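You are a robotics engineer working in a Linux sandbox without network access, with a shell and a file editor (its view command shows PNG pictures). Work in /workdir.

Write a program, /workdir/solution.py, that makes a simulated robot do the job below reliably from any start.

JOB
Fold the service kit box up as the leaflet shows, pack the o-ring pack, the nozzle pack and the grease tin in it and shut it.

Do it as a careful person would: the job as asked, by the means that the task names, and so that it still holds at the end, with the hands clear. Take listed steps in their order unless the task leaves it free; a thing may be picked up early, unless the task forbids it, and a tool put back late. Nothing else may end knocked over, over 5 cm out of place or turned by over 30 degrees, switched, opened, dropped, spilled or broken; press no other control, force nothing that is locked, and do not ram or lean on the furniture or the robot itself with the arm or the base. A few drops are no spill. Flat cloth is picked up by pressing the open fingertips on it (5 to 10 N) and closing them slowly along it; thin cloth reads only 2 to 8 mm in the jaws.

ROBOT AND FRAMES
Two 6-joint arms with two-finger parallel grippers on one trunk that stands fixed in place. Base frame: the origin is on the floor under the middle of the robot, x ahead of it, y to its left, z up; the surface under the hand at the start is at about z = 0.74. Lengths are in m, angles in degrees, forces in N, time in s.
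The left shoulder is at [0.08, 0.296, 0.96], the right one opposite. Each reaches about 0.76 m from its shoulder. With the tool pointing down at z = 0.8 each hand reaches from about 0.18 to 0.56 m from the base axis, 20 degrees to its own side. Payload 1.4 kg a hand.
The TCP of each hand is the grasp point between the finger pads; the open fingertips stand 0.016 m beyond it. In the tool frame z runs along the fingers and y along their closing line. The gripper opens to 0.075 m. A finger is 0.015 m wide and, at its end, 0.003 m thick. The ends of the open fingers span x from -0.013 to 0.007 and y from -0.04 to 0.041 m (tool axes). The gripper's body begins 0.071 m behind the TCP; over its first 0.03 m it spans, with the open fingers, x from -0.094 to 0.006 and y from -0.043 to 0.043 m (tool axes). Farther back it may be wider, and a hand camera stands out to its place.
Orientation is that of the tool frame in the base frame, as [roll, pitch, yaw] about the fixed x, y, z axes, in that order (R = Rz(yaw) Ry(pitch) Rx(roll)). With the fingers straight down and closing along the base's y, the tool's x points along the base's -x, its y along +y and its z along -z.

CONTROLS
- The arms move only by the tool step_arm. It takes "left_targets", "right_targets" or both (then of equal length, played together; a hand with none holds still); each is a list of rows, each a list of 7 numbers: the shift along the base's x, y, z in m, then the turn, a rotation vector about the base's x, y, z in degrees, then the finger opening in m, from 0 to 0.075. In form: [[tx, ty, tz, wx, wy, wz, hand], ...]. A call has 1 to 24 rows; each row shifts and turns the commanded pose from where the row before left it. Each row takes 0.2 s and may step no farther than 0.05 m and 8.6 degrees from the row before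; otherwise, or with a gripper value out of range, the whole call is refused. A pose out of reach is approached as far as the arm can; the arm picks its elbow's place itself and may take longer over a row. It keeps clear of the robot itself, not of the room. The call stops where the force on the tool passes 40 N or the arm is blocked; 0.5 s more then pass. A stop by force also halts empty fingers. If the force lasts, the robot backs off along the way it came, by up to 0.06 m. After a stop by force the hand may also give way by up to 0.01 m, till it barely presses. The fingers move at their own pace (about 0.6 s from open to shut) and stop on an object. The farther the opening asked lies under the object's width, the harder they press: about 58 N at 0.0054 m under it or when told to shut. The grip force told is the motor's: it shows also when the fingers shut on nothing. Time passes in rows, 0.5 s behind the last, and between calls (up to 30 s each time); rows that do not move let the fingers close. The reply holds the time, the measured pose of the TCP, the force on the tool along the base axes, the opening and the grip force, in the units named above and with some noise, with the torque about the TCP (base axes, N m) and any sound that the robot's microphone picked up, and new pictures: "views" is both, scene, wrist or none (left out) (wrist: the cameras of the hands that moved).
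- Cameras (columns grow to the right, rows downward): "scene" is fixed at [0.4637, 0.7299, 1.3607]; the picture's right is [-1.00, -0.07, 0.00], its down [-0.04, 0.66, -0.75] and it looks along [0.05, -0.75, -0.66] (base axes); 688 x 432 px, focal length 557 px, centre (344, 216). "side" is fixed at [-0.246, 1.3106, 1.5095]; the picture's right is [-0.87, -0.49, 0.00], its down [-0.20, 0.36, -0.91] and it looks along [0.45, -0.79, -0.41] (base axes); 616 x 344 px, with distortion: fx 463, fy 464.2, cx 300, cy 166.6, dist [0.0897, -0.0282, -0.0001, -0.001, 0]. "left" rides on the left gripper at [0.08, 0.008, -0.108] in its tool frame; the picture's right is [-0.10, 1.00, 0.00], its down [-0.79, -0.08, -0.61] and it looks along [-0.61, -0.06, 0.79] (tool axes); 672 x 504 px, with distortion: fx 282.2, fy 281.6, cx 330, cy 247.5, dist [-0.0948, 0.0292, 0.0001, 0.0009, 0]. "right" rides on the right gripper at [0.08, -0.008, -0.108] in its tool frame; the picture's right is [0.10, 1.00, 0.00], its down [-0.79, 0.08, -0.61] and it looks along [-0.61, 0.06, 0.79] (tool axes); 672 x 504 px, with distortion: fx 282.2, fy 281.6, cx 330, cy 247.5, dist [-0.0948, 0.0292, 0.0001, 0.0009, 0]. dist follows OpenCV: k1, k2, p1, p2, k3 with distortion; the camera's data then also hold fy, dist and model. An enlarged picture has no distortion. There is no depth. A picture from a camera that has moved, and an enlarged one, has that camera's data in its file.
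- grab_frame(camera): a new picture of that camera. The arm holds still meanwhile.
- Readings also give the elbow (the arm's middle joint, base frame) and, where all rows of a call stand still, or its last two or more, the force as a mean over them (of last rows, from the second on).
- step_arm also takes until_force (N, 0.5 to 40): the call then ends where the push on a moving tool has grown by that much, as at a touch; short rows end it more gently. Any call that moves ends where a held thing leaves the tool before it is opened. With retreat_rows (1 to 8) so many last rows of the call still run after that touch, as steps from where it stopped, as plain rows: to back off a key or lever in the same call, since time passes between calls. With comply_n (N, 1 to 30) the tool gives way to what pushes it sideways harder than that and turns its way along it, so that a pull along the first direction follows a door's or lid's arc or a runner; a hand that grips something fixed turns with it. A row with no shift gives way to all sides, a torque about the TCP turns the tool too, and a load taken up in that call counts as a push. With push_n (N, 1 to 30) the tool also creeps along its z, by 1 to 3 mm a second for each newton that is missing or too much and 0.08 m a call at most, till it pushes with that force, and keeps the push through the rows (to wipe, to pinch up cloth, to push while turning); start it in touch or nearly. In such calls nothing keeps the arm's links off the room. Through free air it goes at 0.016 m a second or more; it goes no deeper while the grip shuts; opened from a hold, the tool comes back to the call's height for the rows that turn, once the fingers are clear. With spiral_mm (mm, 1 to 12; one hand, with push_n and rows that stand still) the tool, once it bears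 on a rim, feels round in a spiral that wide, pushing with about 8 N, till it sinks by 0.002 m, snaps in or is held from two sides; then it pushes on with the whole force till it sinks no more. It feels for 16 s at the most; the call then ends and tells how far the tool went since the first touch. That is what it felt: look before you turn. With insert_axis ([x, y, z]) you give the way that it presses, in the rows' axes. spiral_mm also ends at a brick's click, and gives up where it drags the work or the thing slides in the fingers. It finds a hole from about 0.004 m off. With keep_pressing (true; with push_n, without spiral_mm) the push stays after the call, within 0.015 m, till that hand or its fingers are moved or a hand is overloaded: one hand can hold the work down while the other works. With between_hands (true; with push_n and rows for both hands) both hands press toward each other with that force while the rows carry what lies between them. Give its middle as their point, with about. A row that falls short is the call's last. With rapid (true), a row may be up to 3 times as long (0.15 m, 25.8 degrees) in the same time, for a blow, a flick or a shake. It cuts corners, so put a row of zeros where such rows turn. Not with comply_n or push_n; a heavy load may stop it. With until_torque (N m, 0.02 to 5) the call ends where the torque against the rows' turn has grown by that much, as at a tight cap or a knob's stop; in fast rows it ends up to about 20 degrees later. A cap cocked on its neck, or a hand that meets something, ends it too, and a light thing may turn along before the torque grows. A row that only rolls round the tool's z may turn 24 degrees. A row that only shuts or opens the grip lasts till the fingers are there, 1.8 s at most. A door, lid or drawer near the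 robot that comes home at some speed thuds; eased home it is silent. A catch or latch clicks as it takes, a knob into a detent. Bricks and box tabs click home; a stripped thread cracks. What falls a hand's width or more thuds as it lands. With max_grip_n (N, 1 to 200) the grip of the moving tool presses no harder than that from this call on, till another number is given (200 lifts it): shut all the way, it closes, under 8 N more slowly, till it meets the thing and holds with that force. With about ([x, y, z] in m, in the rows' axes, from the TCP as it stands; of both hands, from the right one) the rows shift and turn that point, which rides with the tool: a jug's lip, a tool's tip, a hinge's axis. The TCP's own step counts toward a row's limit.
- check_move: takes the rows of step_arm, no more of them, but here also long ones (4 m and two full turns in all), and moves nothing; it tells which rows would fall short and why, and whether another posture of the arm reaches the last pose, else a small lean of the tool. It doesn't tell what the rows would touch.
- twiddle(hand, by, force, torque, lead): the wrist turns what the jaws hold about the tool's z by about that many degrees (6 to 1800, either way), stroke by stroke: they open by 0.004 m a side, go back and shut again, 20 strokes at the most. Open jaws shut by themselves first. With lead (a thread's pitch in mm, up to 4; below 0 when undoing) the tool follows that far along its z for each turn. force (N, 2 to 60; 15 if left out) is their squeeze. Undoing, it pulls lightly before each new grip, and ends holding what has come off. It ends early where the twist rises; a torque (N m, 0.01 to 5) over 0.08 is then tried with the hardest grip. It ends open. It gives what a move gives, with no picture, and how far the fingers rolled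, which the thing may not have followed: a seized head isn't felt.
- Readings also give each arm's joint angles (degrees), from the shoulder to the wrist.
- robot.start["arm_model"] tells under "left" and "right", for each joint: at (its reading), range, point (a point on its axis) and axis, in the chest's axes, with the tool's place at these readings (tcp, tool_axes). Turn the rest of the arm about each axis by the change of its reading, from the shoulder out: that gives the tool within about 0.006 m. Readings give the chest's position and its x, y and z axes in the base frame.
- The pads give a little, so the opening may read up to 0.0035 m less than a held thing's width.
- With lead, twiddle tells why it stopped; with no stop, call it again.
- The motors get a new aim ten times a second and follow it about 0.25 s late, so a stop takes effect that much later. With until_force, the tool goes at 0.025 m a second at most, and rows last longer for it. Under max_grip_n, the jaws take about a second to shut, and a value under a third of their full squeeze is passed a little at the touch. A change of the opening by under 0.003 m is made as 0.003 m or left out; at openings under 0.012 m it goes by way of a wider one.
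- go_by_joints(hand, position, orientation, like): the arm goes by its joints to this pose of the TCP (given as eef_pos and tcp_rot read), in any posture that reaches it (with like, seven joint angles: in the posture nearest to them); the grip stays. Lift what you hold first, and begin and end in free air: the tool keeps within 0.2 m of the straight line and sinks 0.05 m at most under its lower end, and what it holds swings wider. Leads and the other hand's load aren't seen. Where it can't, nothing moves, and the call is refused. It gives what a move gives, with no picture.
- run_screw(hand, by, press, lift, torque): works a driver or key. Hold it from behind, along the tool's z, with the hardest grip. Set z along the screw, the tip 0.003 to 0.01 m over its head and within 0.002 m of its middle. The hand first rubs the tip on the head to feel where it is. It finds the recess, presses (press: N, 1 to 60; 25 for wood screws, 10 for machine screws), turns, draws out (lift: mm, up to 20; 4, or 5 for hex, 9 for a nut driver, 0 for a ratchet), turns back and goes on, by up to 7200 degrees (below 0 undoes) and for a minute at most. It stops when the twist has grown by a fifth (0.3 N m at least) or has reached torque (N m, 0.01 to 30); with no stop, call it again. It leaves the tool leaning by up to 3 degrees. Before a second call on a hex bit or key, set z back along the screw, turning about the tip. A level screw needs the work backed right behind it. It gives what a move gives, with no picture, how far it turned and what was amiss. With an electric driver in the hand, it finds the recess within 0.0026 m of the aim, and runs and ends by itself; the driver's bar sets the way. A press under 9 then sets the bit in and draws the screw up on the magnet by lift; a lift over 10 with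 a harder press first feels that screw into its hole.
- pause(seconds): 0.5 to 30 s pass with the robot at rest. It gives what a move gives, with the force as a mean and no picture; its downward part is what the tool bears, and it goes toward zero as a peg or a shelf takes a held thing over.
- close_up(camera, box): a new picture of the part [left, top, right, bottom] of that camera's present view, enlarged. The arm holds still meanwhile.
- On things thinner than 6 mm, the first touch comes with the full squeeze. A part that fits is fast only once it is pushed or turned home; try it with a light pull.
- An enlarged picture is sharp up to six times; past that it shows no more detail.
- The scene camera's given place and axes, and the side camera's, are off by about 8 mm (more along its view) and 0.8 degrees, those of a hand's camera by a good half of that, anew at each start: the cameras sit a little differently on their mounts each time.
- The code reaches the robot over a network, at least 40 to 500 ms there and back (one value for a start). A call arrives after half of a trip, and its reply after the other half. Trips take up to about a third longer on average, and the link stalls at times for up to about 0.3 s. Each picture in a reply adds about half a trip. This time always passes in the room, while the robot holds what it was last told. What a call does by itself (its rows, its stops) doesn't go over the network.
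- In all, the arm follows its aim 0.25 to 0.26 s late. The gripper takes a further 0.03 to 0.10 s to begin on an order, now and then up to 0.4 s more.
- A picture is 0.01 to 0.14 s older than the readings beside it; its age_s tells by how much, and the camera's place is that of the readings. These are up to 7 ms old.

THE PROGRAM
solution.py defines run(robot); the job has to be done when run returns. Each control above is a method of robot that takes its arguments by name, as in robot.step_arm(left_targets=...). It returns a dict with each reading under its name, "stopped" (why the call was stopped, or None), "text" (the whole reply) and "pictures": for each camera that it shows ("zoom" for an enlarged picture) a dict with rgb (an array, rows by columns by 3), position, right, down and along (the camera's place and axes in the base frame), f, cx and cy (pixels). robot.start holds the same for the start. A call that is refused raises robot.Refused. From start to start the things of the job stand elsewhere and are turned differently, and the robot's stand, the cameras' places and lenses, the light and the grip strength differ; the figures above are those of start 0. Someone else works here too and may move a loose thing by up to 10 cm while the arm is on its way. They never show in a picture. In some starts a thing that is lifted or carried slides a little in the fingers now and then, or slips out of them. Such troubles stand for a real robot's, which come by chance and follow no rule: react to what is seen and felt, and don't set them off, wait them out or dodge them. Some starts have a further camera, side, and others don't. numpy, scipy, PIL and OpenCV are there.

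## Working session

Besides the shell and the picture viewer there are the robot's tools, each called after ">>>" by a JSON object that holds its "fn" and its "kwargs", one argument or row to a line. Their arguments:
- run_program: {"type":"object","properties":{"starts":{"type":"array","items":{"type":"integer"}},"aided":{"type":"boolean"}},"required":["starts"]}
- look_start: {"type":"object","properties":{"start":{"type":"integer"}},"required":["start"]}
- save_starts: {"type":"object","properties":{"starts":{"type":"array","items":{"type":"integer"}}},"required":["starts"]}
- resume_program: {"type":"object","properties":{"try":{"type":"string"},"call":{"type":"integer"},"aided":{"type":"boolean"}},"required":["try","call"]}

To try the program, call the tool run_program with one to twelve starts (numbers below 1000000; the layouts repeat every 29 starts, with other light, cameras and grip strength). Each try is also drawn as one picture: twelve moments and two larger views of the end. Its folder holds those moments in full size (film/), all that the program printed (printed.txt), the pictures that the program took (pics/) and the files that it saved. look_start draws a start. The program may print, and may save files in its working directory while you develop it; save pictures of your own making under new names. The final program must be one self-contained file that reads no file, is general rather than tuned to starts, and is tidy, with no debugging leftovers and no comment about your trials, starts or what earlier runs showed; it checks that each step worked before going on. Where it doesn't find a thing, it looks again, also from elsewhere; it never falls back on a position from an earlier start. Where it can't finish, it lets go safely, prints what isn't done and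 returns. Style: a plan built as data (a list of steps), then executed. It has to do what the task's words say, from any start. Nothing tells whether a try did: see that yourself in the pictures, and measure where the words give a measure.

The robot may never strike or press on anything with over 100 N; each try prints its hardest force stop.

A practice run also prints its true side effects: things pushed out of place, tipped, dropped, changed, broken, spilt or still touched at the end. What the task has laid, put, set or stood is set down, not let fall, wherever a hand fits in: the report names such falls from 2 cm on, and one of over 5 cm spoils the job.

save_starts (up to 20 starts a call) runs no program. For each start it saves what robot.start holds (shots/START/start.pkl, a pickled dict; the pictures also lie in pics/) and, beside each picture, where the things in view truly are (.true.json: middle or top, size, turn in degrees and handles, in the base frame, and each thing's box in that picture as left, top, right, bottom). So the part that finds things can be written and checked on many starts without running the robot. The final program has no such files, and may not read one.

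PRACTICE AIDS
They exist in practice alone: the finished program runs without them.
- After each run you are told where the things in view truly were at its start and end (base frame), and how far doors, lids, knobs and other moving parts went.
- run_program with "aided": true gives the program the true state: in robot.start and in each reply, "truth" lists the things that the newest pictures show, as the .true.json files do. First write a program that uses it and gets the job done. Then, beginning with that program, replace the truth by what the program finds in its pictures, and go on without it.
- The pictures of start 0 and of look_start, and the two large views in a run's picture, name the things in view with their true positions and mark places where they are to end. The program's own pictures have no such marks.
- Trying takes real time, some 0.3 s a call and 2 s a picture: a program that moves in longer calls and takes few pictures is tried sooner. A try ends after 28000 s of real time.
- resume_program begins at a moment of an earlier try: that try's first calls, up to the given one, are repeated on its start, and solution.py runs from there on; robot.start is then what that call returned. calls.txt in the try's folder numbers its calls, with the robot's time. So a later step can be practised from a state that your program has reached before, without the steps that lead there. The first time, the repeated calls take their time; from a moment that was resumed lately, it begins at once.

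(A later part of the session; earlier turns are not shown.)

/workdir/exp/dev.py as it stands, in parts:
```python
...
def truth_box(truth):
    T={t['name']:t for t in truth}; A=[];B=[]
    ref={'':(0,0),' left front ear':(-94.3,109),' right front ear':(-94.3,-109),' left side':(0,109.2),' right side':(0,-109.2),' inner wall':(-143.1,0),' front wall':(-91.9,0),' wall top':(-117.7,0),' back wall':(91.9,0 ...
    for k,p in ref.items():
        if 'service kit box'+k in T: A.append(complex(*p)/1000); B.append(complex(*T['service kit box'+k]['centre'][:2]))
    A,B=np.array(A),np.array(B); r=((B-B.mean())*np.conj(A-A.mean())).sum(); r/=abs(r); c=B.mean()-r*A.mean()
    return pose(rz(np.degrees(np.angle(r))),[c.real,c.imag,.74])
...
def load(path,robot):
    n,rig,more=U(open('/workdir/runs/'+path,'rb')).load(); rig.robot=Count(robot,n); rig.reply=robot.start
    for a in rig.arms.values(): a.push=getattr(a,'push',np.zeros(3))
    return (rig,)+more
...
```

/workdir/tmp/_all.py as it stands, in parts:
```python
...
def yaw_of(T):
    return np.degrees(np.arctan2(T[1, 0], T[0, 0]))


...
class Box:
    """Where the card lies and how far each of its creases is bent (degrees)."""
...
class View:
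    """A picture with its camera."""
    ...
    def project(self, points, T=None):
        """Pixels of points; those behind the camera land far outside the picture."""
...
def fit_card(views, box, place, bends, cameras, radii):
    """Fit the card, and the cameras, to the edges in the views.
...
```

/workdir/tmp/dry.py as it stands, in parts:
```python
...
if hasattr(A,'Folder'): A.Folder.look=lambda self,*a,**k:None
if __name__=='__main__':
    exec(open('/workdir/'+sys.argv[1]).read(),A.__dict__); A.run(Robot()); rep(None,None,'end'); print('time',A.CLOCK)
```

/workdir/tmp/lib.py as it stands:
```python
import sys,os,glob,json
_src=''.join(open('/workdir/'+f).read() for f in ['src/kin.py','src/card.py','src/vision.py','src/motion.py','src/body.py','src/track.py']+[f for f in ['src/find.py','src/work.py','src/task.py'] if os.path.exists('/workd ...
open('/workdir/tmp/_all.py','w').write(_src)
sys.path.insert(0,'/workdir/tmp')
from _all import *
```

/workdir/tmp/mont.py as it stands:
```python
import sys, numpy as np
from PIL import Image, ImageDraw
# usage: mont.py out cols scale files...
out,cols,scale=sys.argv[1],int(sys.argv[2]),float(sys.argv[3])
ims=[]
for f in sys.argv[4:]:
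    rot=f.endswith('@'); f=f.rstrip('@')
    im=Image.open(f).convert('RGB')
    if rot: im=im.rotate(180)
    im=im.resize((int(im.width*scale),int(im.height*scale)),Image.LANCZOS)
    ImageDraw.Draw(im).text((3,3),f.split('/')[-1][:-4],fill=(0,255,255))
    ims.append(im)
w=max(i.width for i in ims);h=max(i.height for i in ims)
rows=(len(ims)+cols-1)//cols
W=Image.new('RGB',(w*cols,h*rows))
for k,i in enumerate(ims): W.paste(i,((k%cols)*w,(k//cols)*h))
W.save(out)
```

```bash
cd /workdir/runs/052_start2; ls pics | grep zoom | grep png; python3 ../../tmp/mont.py ../../tmp/m.png 2 0.9 $(ls pics/*zoom.png); python3 - <<'E'
import json,glob
print(glob.glob('pics/*.json')[-3:])
E
```

```text
604_zoom.png
632_zoom.png
633_zoom.png
663_zoom.png
['pics/662_scene.json', 'pics/567_scene.json', 'pics/643_scene.json']
```

View /workdir/tmp/m.png

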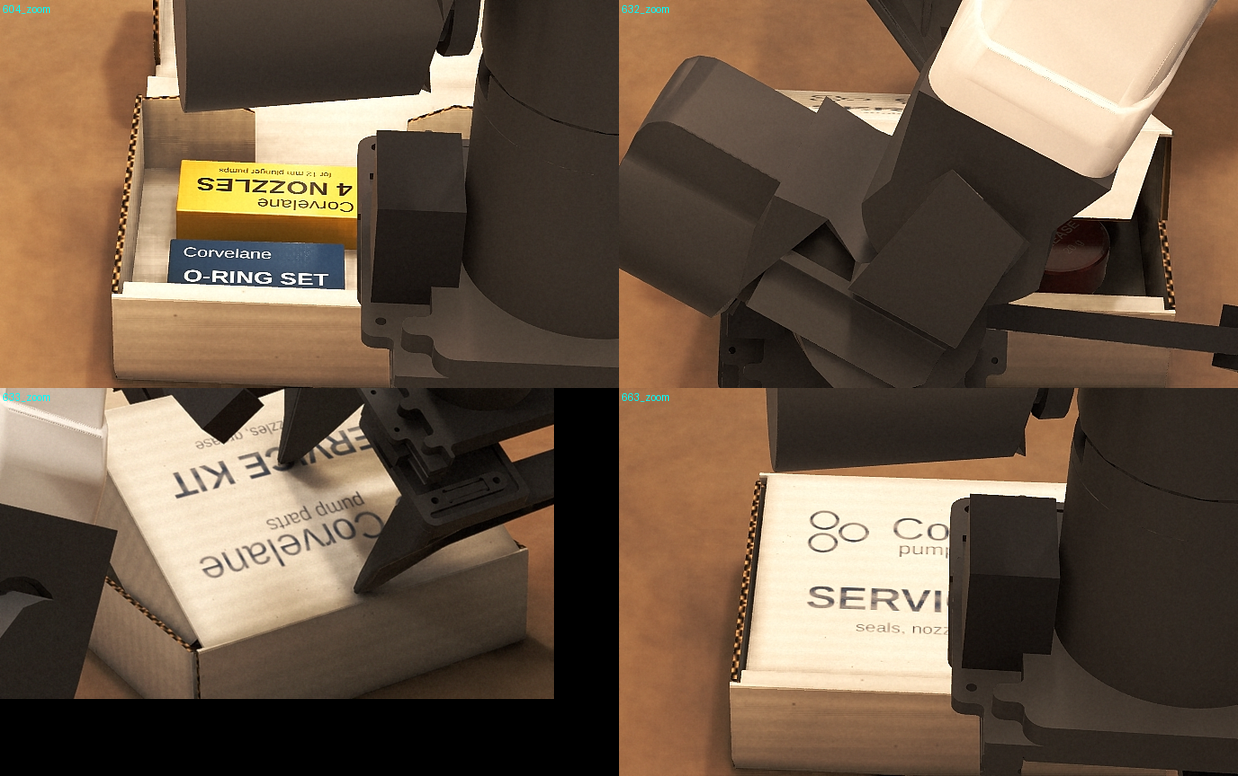

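```bash
cd /workdir/tmp; cat lay.py | head -30; echo ----; cat lay2.py | head -40; echo ----; cat survey.py | head -40; cat env.py | head -30; python3 - <<'E'
import json
t=json.load(open('/workdir/shots/2/pics/000_scene.true.json'))['things']
for x in t:
    if not x['name'].startswith('service kit box ') or 'inside' in x['name']: print(str(x)[:260])
E
```

```text
from lib import *
import pickle
tiles=[]
for k in range(20):
    s=pickle.load(open(f'../shots/{k}/start.pkl','rb')); v=View(s['pictures']['scene'])
    xs=np.arange(.95,0.05,-.003); ys=np.arange(.5,-.55,-.003)
    P=np.stack(np.broadcast_arrays(xs[:,None],ys[None,:],.74),-1); u=v.project(P).astype(np.float32)
    im=cv2.remap(v.rgb[...,::-1].copy(),u[...,0],u[...,1],cv2.INTER_LINEAR)
    px=lambda x,y:(int((.5-y)/.003),int((.95-x)/.003))
    for x in (.2,.4,.6,.8): cv2.line(im,px(x,.5),px(x,-.55),(0,255,255),1)
    for y in (-.3,0,.3): cv2.line(im,px(.95,y),px(.05,y),(0,255,255),1)
    cv2.putText(im,str(k),(5,20),0,.7,(0,255,0),2); tiles.append(im)
cv2.imwrite('a.png',np.vstack([np.hstack(tiles[i:i+5]) for i in range(0,20,5)]))
----
from lib import *
tiles=[]
for k in (2,3,4,10,11,13,16,17,18,19):
    s=pickle.load(open(f'../shots/{k}/start.pkl','rb')); v=View(s['pictures']['scene'])
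    tr=json.load(open(f'../shots/{k}/pics/000_scene.true.json')); tr=tr if isinstance(tr,list) else tr['things']
    box=Box(truth_box(tr)); fit_card([v],box,np.zeros(6),{},[[.015]*3+[.02]*3],[.03,.02,.012,.006,.003,.002])
    xs=np.arange(.8,0.5,-.0015); ys=np.arange(.25,-.25,-.0015)
    P=np.stack(np.broadcast_arrays(xs[:,None],ys[None,:],.74),-1); u=v.project(P).astype(np.float32)
    im=cv2.remap(v.rgb[...,::-1].copy(),u[...,0],u[...,1],cv2.INTER_LINEAR)
    px=lambda x,y:(int((.25-y)/.0015),int((.8-x)/.0015))
    for x in (.63,.7): cv2.line(im,px(x,.07),px(x,-.07),(0,255,0),1)
    cv2.putText(im,f'{k} {agreement(v,box)[1].mean():.2f}',(5,20),0,.7,(0,255,0),2); tiles.append(im)
top=np.vstack([np.hstack(tiles[i:i+5]) for i in range(0,10,5)])
cv2.imwrite('a.png',top)
----
import pickle, json, numpy as np, glob
from PIL import Image
ims=[]
for i in range(20):
    s=pickle.load(open(f'shots/{i}/start.pkl','rb'))
    T={}
    for f in glob.glob(f'shots/{i}/pics/*.true.json'):
        for t in json.load(open(f))['things']: T[t['name']]=t
    b=T.get('service kit box')
    print(i, list(s['pictures']), b['centre'], b['size'], b['yaw'], [ (T[n]['centre'][:2],T[n]['size'],T[n]['yaw']) if n in T else None for n in ('o-ring pack','nozzle pack','grease tin')])
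    print('    ', s['left_eef_pos'], s['right_eef_pos'], s['chest position'], s['chest axes'][0], s['pictures']['scene']['position'], s['pictures']['scene']['f'], T['service kit box inside']['size'])
    ims.append(s['pictures']['scene']['rgb'])
W=np.vstack([np.hstack(ims[r*4:r*4+4]) for r in range(5)])
Image.fromarray(W).resize((W.shape[1]*2//3,W.shape[0]*2//3),Image.LANCZOS).save('tmp/survey.png')
names=set()
for f in glob.glob('shots/*/pics/*.true.json'):
    for t in json.load(open(f))['things']: names.add(t['name'])
print(names)
from lib import *
s=pickle.load(open('../shots/2/start.pkl','rb')); a=Arm(s,'left')
print(a.chain.frames(np.radians([0,0,90,0,90,0]))[1]*1000, a.chain.fk(np.radians([0,0,90,0,90,0]))[:3,3]*1000)
for z in (.745,.79,.9):
  for lean in (0,40):
    out=f'z{z} lean{lean}: '
    for d in (.15,.2,.25,.3,.35,.4,.45,.5,.55,.6,.65,.7,.75):
        ok=[]
        for p in range(-60,125,5):
            T=at_tip(ry(-p)@rx(lean)@DOWN,[.06+d,.3,z])
            try: a.joints_for(T,np.radians([0,30,70,50,90,0])); ok.append(p)
            except Unreachable: pass
        out+=f' {d}:{(ok[0],ok[-1]) if ok else None}'
    print(out)
{'name': 'service kit box', 'centre': [0.372, -0.001, 0.741], 'size': [0.173, 0.138, 0.003], 'yaw': -94.0, 'tilt': 0, 'foot_top_z': [0.74, 0.743], 'box': [323, 221, 422, 303]}
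{'name': 'o-ring pack', 'centre': [0.488, 0.232, 0.749], 'size': [0.075, 0.045, 0.018], 'yaw': -163.0, 'tilt': 0, 'foot_top_z': [0.74, 0.758], 'box': [247, 349, 313, 397]}
{'name': 'service kit box inside', 'top': [0.374, -0.001, 0.743], 'size': [0.146, 0.101], 'yaw': -94.0}
{'name': 'nozzle pack', 'centre': [0.469, -0.18, 0.749], 'size': [0.085, 0.036, 0.019], 'yaw': 25.0, 'tilt': 0, 'foot_top_z': [0.74, 0.759], 'box': [299, 174, 350, 202]}
{'name': 'grease tin', 'centre': [0.334, -0.26, 0.749], 'size': [0.047, 0.047, 0.018], 'yaw': -130.0, 'tilt': 0, 'foot_top_z': [0.74, 0.758]}
```

View /workdir/tmp/survey.png

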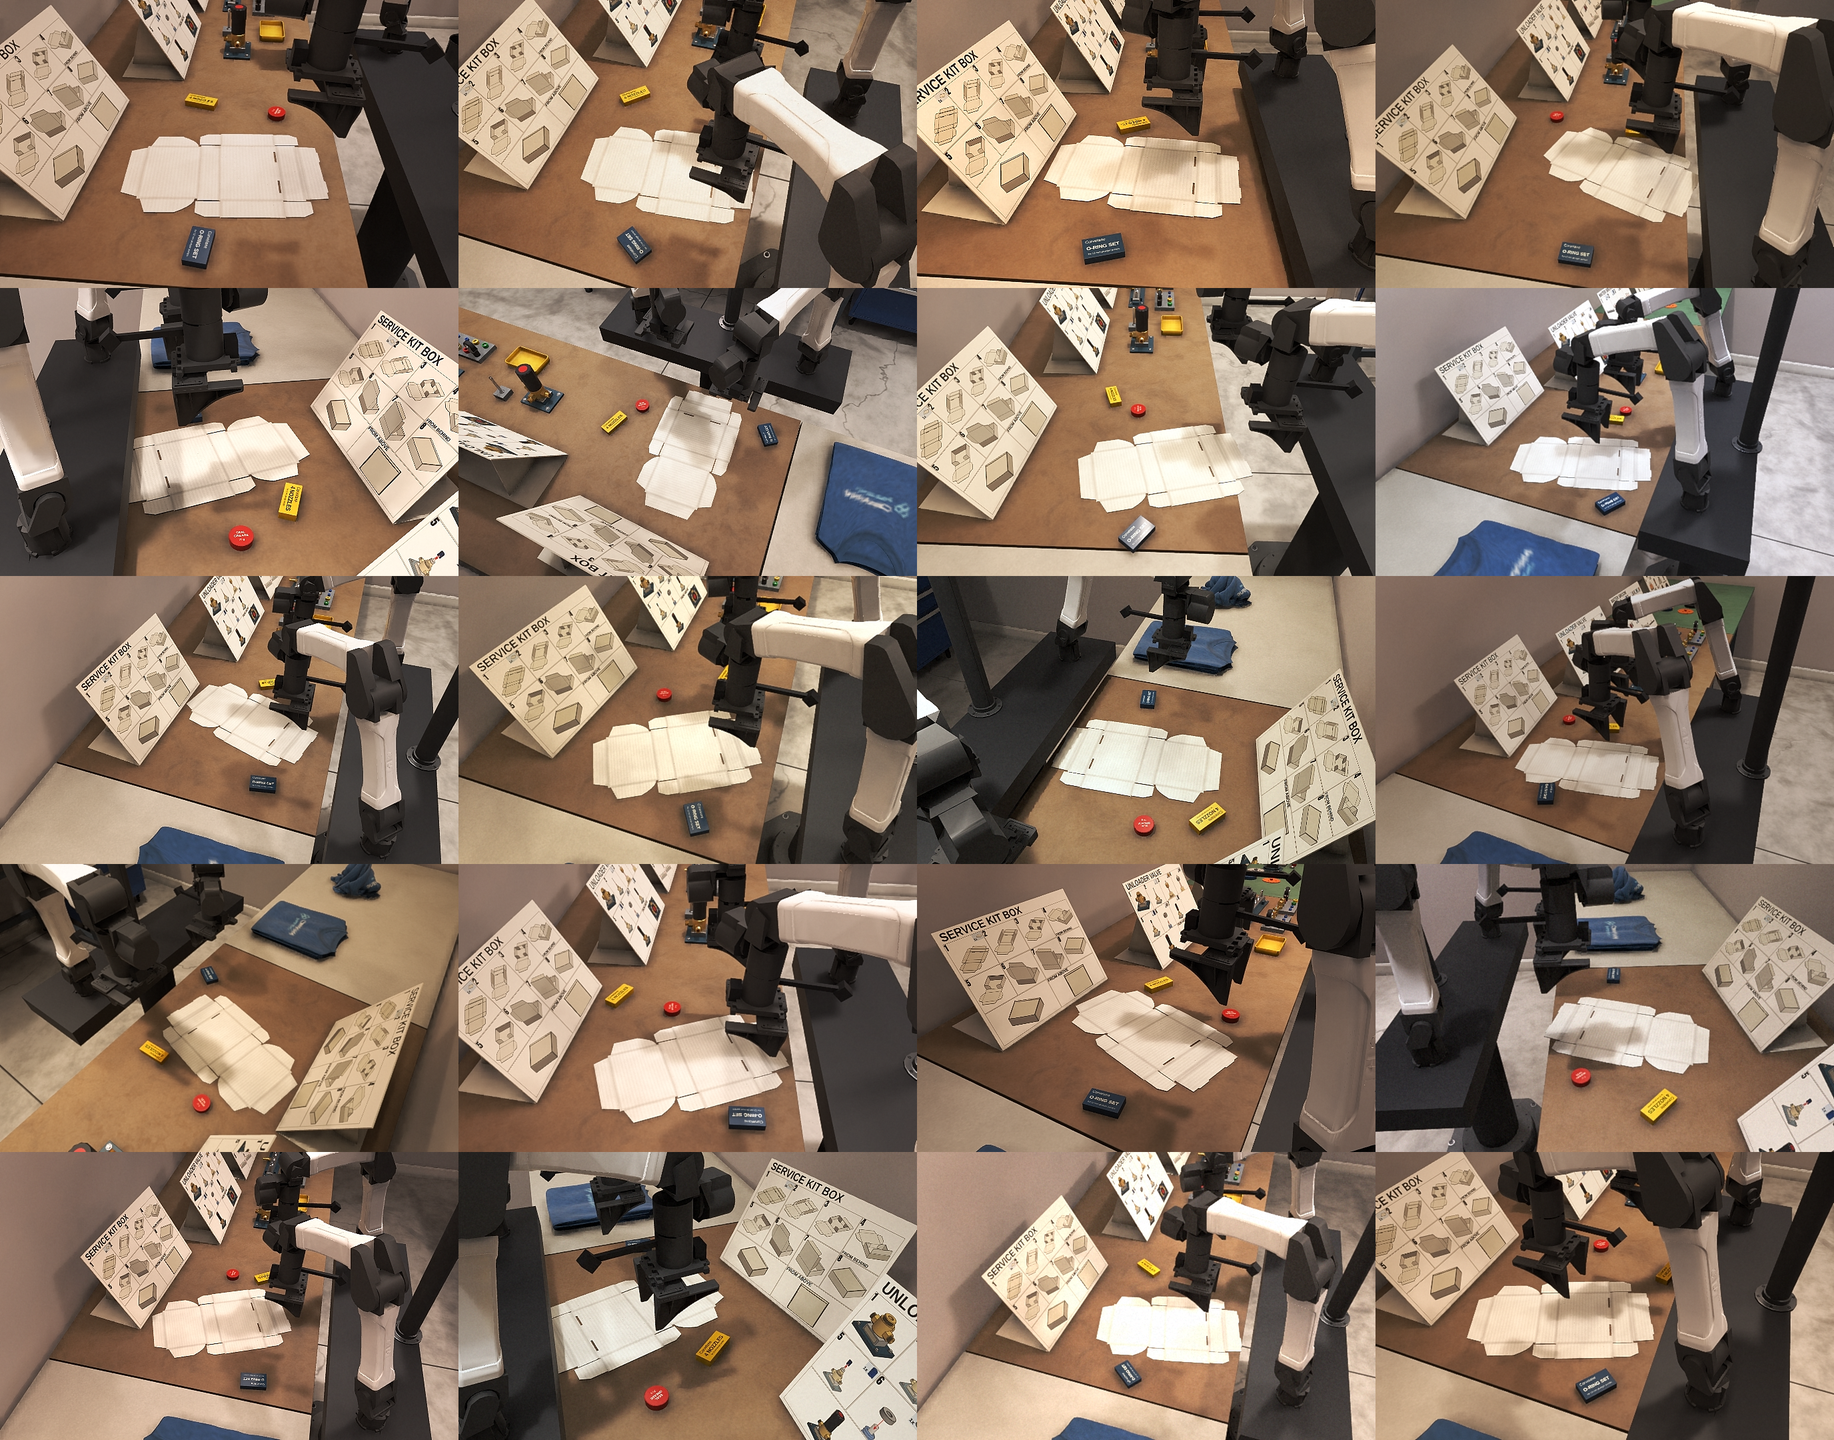

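```bash
cd /workdir/tmp; cat > lay3.py <<'E'
from lib import *
tiles=[]
def things(k):
    T={}
    for f in glob.glob(f'../shots/{k}/pics/*.true.json'):
        for t in json.load(open(f))['things']: T[t['name']]=t
    return T
if __name__=='__main__':
  for k in range(20):
    s=pickle.load(open(f'../shots/{k}/start.pkl','rb')); v=View(s['pictures']['scene']); T=things(k)
    box=Box(truth_box(list(T.values()))); fit_card([v],box,np.zeros(6),{},[[.015]*3+[.02]*3],[.03,.02,.012,.006,.003,.002])
    xs=np.arange(.85,0.1,-.003); ys=np.arange(.48,-.52,-.003)
    P=np.stack(np.broadcast_arrays(xs[:,None],ys[None,:],.74),-1); u=v.project(P).astype(np.float32)
    im=cv2.remap(v.rgb[...,::-1].copy(),u[...,0],u[...,1],cv2.INTER_LINEAR)
    px=lambda x,y:(int((.48-y)/.003),int((.85-x)/.003))
    for x in (.3,.5,.7): cv2.line(im,px(x,.48),px(x,-.52),(0,255,255),1)
    for y in (-.3,0,.3): cv2.line(im,px(.85,y),px(.1,y),(0,255,255),1)
    cv2.putText(im,str(k),(5,20),0,.7,(0,255,0),2); tiles.append(im)
    o=f'{k} box {box.T[:2,3]*1000} {yaw_of(box.T):.0f}'
    for n,sg in (('o-ring pack',1),('nozzle pack',-1),('grease tin',-1)):
        if n in T:
            c=np.array(T[n]['centre'][:2]); d=c-[.08,.296*sg]; az=np.degrees(np.arctan2(d[1],d[0]))
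            o+=f" | {n[:3]} {c*1000} d{np.linalg.norm(d)*1000:.0f}"+(f" r{(T[n]['yaw']-az+90)%180-90:.0f}" if n[0]!='g' else '')
    for n in T:
        if not n.startswith(('service','o-r','nozz','grease','folded')) and T[n].get('centre',[0,-1])[1]>-.5: o+=f" {n[:6]}{np.array(T[n]['centre'][:2])*1000}"
    print(o.replace('. ',' ').replace('.]',']'))
  cv2.imwrite('a.png',np.vstack([np.hstack(tiles[i:i+5]) for i in range(0,20,5)]))
E
python3 lay3.py
```

```text
0 box [447.5 113.1] 4 | o-r [536 325] d457 r79 | noz [ 589 -139] d533 r-30 | gre [ 381 -104] d357 adjust[ 505 -470]
1 box [411  -67.3] 7 | o-r [479 162] d421 r-14 | noz [ 646 -277] d566 r43 | gre [ 345 -276] d266
2 box [372.2  -0.9] -4 | o-r [488 232] d413 r26 | noz [ 469 -180] d406 r8 | gre [ 334 -260] d257
3 box [327.4 -46.1] -19 | o-r [439 233] d364 r10 | noz [ 336 -227] d265 r-14 | gre [ 620 -260] d541
4 box [285.5 -25.2] 11 | o-r [301 166] d256 r-53 | noz [ 486 -181] d422 r50 | gre [ 370 -257] d293
5 box [376.1  37.1] 4 | o-r [291 257] d215 r45 | noz [ 448 -231] d374 r-27 | gre [ 350 -176] d295
6 box [465.5 -55.9] 13 | o-r [579 168] d515 r65 | noz [ 683 -324] d604 r-69 | gre [ 598 -257] d519
7 box [386.5  94.9] 16 | o-r [287 270] d209 r63 | noz [ 427 -148] d377 r-13 | gre [ 398 -226] d326
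8 box [419.6 -95 ] -17 | o-r [358 140] d319 r40 | noz [ 446 -308] d366 r29 | gre [ 324 -269] d245
9 box [454   73.9] 29 | o-r [390 275] d311 r-55 | noz [ 442 -241] d366 r71 | gre [608 -87] d568
10 box [311.3  45.9] 5 | o-r [320 302] d240 r-80 | noz [584 -92] d544 r33 | gre [ 448 -156] d394 adjust[ 405 -470]
11 box [384.1  15.1] 12 | o-r [487 205] d417 r-52 | noz [ 460 -183] d396 r4 | gre [ 614 -177] d547
12 box [ 438.5 -152 ] -15 | o-r [258  51] d303 r21 | noz [ 326 -313] d247 r5 | gre [ 540 -359] d464
13 box [377.7 -94.5] 23 | o-r [300  73] d313 r48 | noz [ 654 -296] d574 r64 | gre [ 498 -255] d420
14 box [442.7 -69.1] -18 | o-r [455 178] d393 r26 | noz [ 570 -302] d490 r65 | gre [ 326 -244] d251
15 box [449.6 -92 ] -18 | o-r [484 179] d421 r-81 | noz [ 546 -371] d472 r51 | gre [ 373 -279] d293
16 box [455.9 -35.4] 24 | o-r [359 193] d297 r29 | noz [ 393 -253] d316 r27 | gre [ 518 -240] d442
17 box [288.6   3.8] 14 | o-r [425 300] d345 r-11 | noz [ 481 -155] d425 r18 | gre [ 331 -240] d257
18 box [360.8  69.7] 13 | o-r [482 291] d402 r-38 | noz [ 555 -155] d495 r-47 | gre [ 392 -169] d337
19 box [372.6  97.4] 22 | o-r [270 281] d191 r57 | noz [ 214 -137] d208 r26 | gre [ 437 -190] d372
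```

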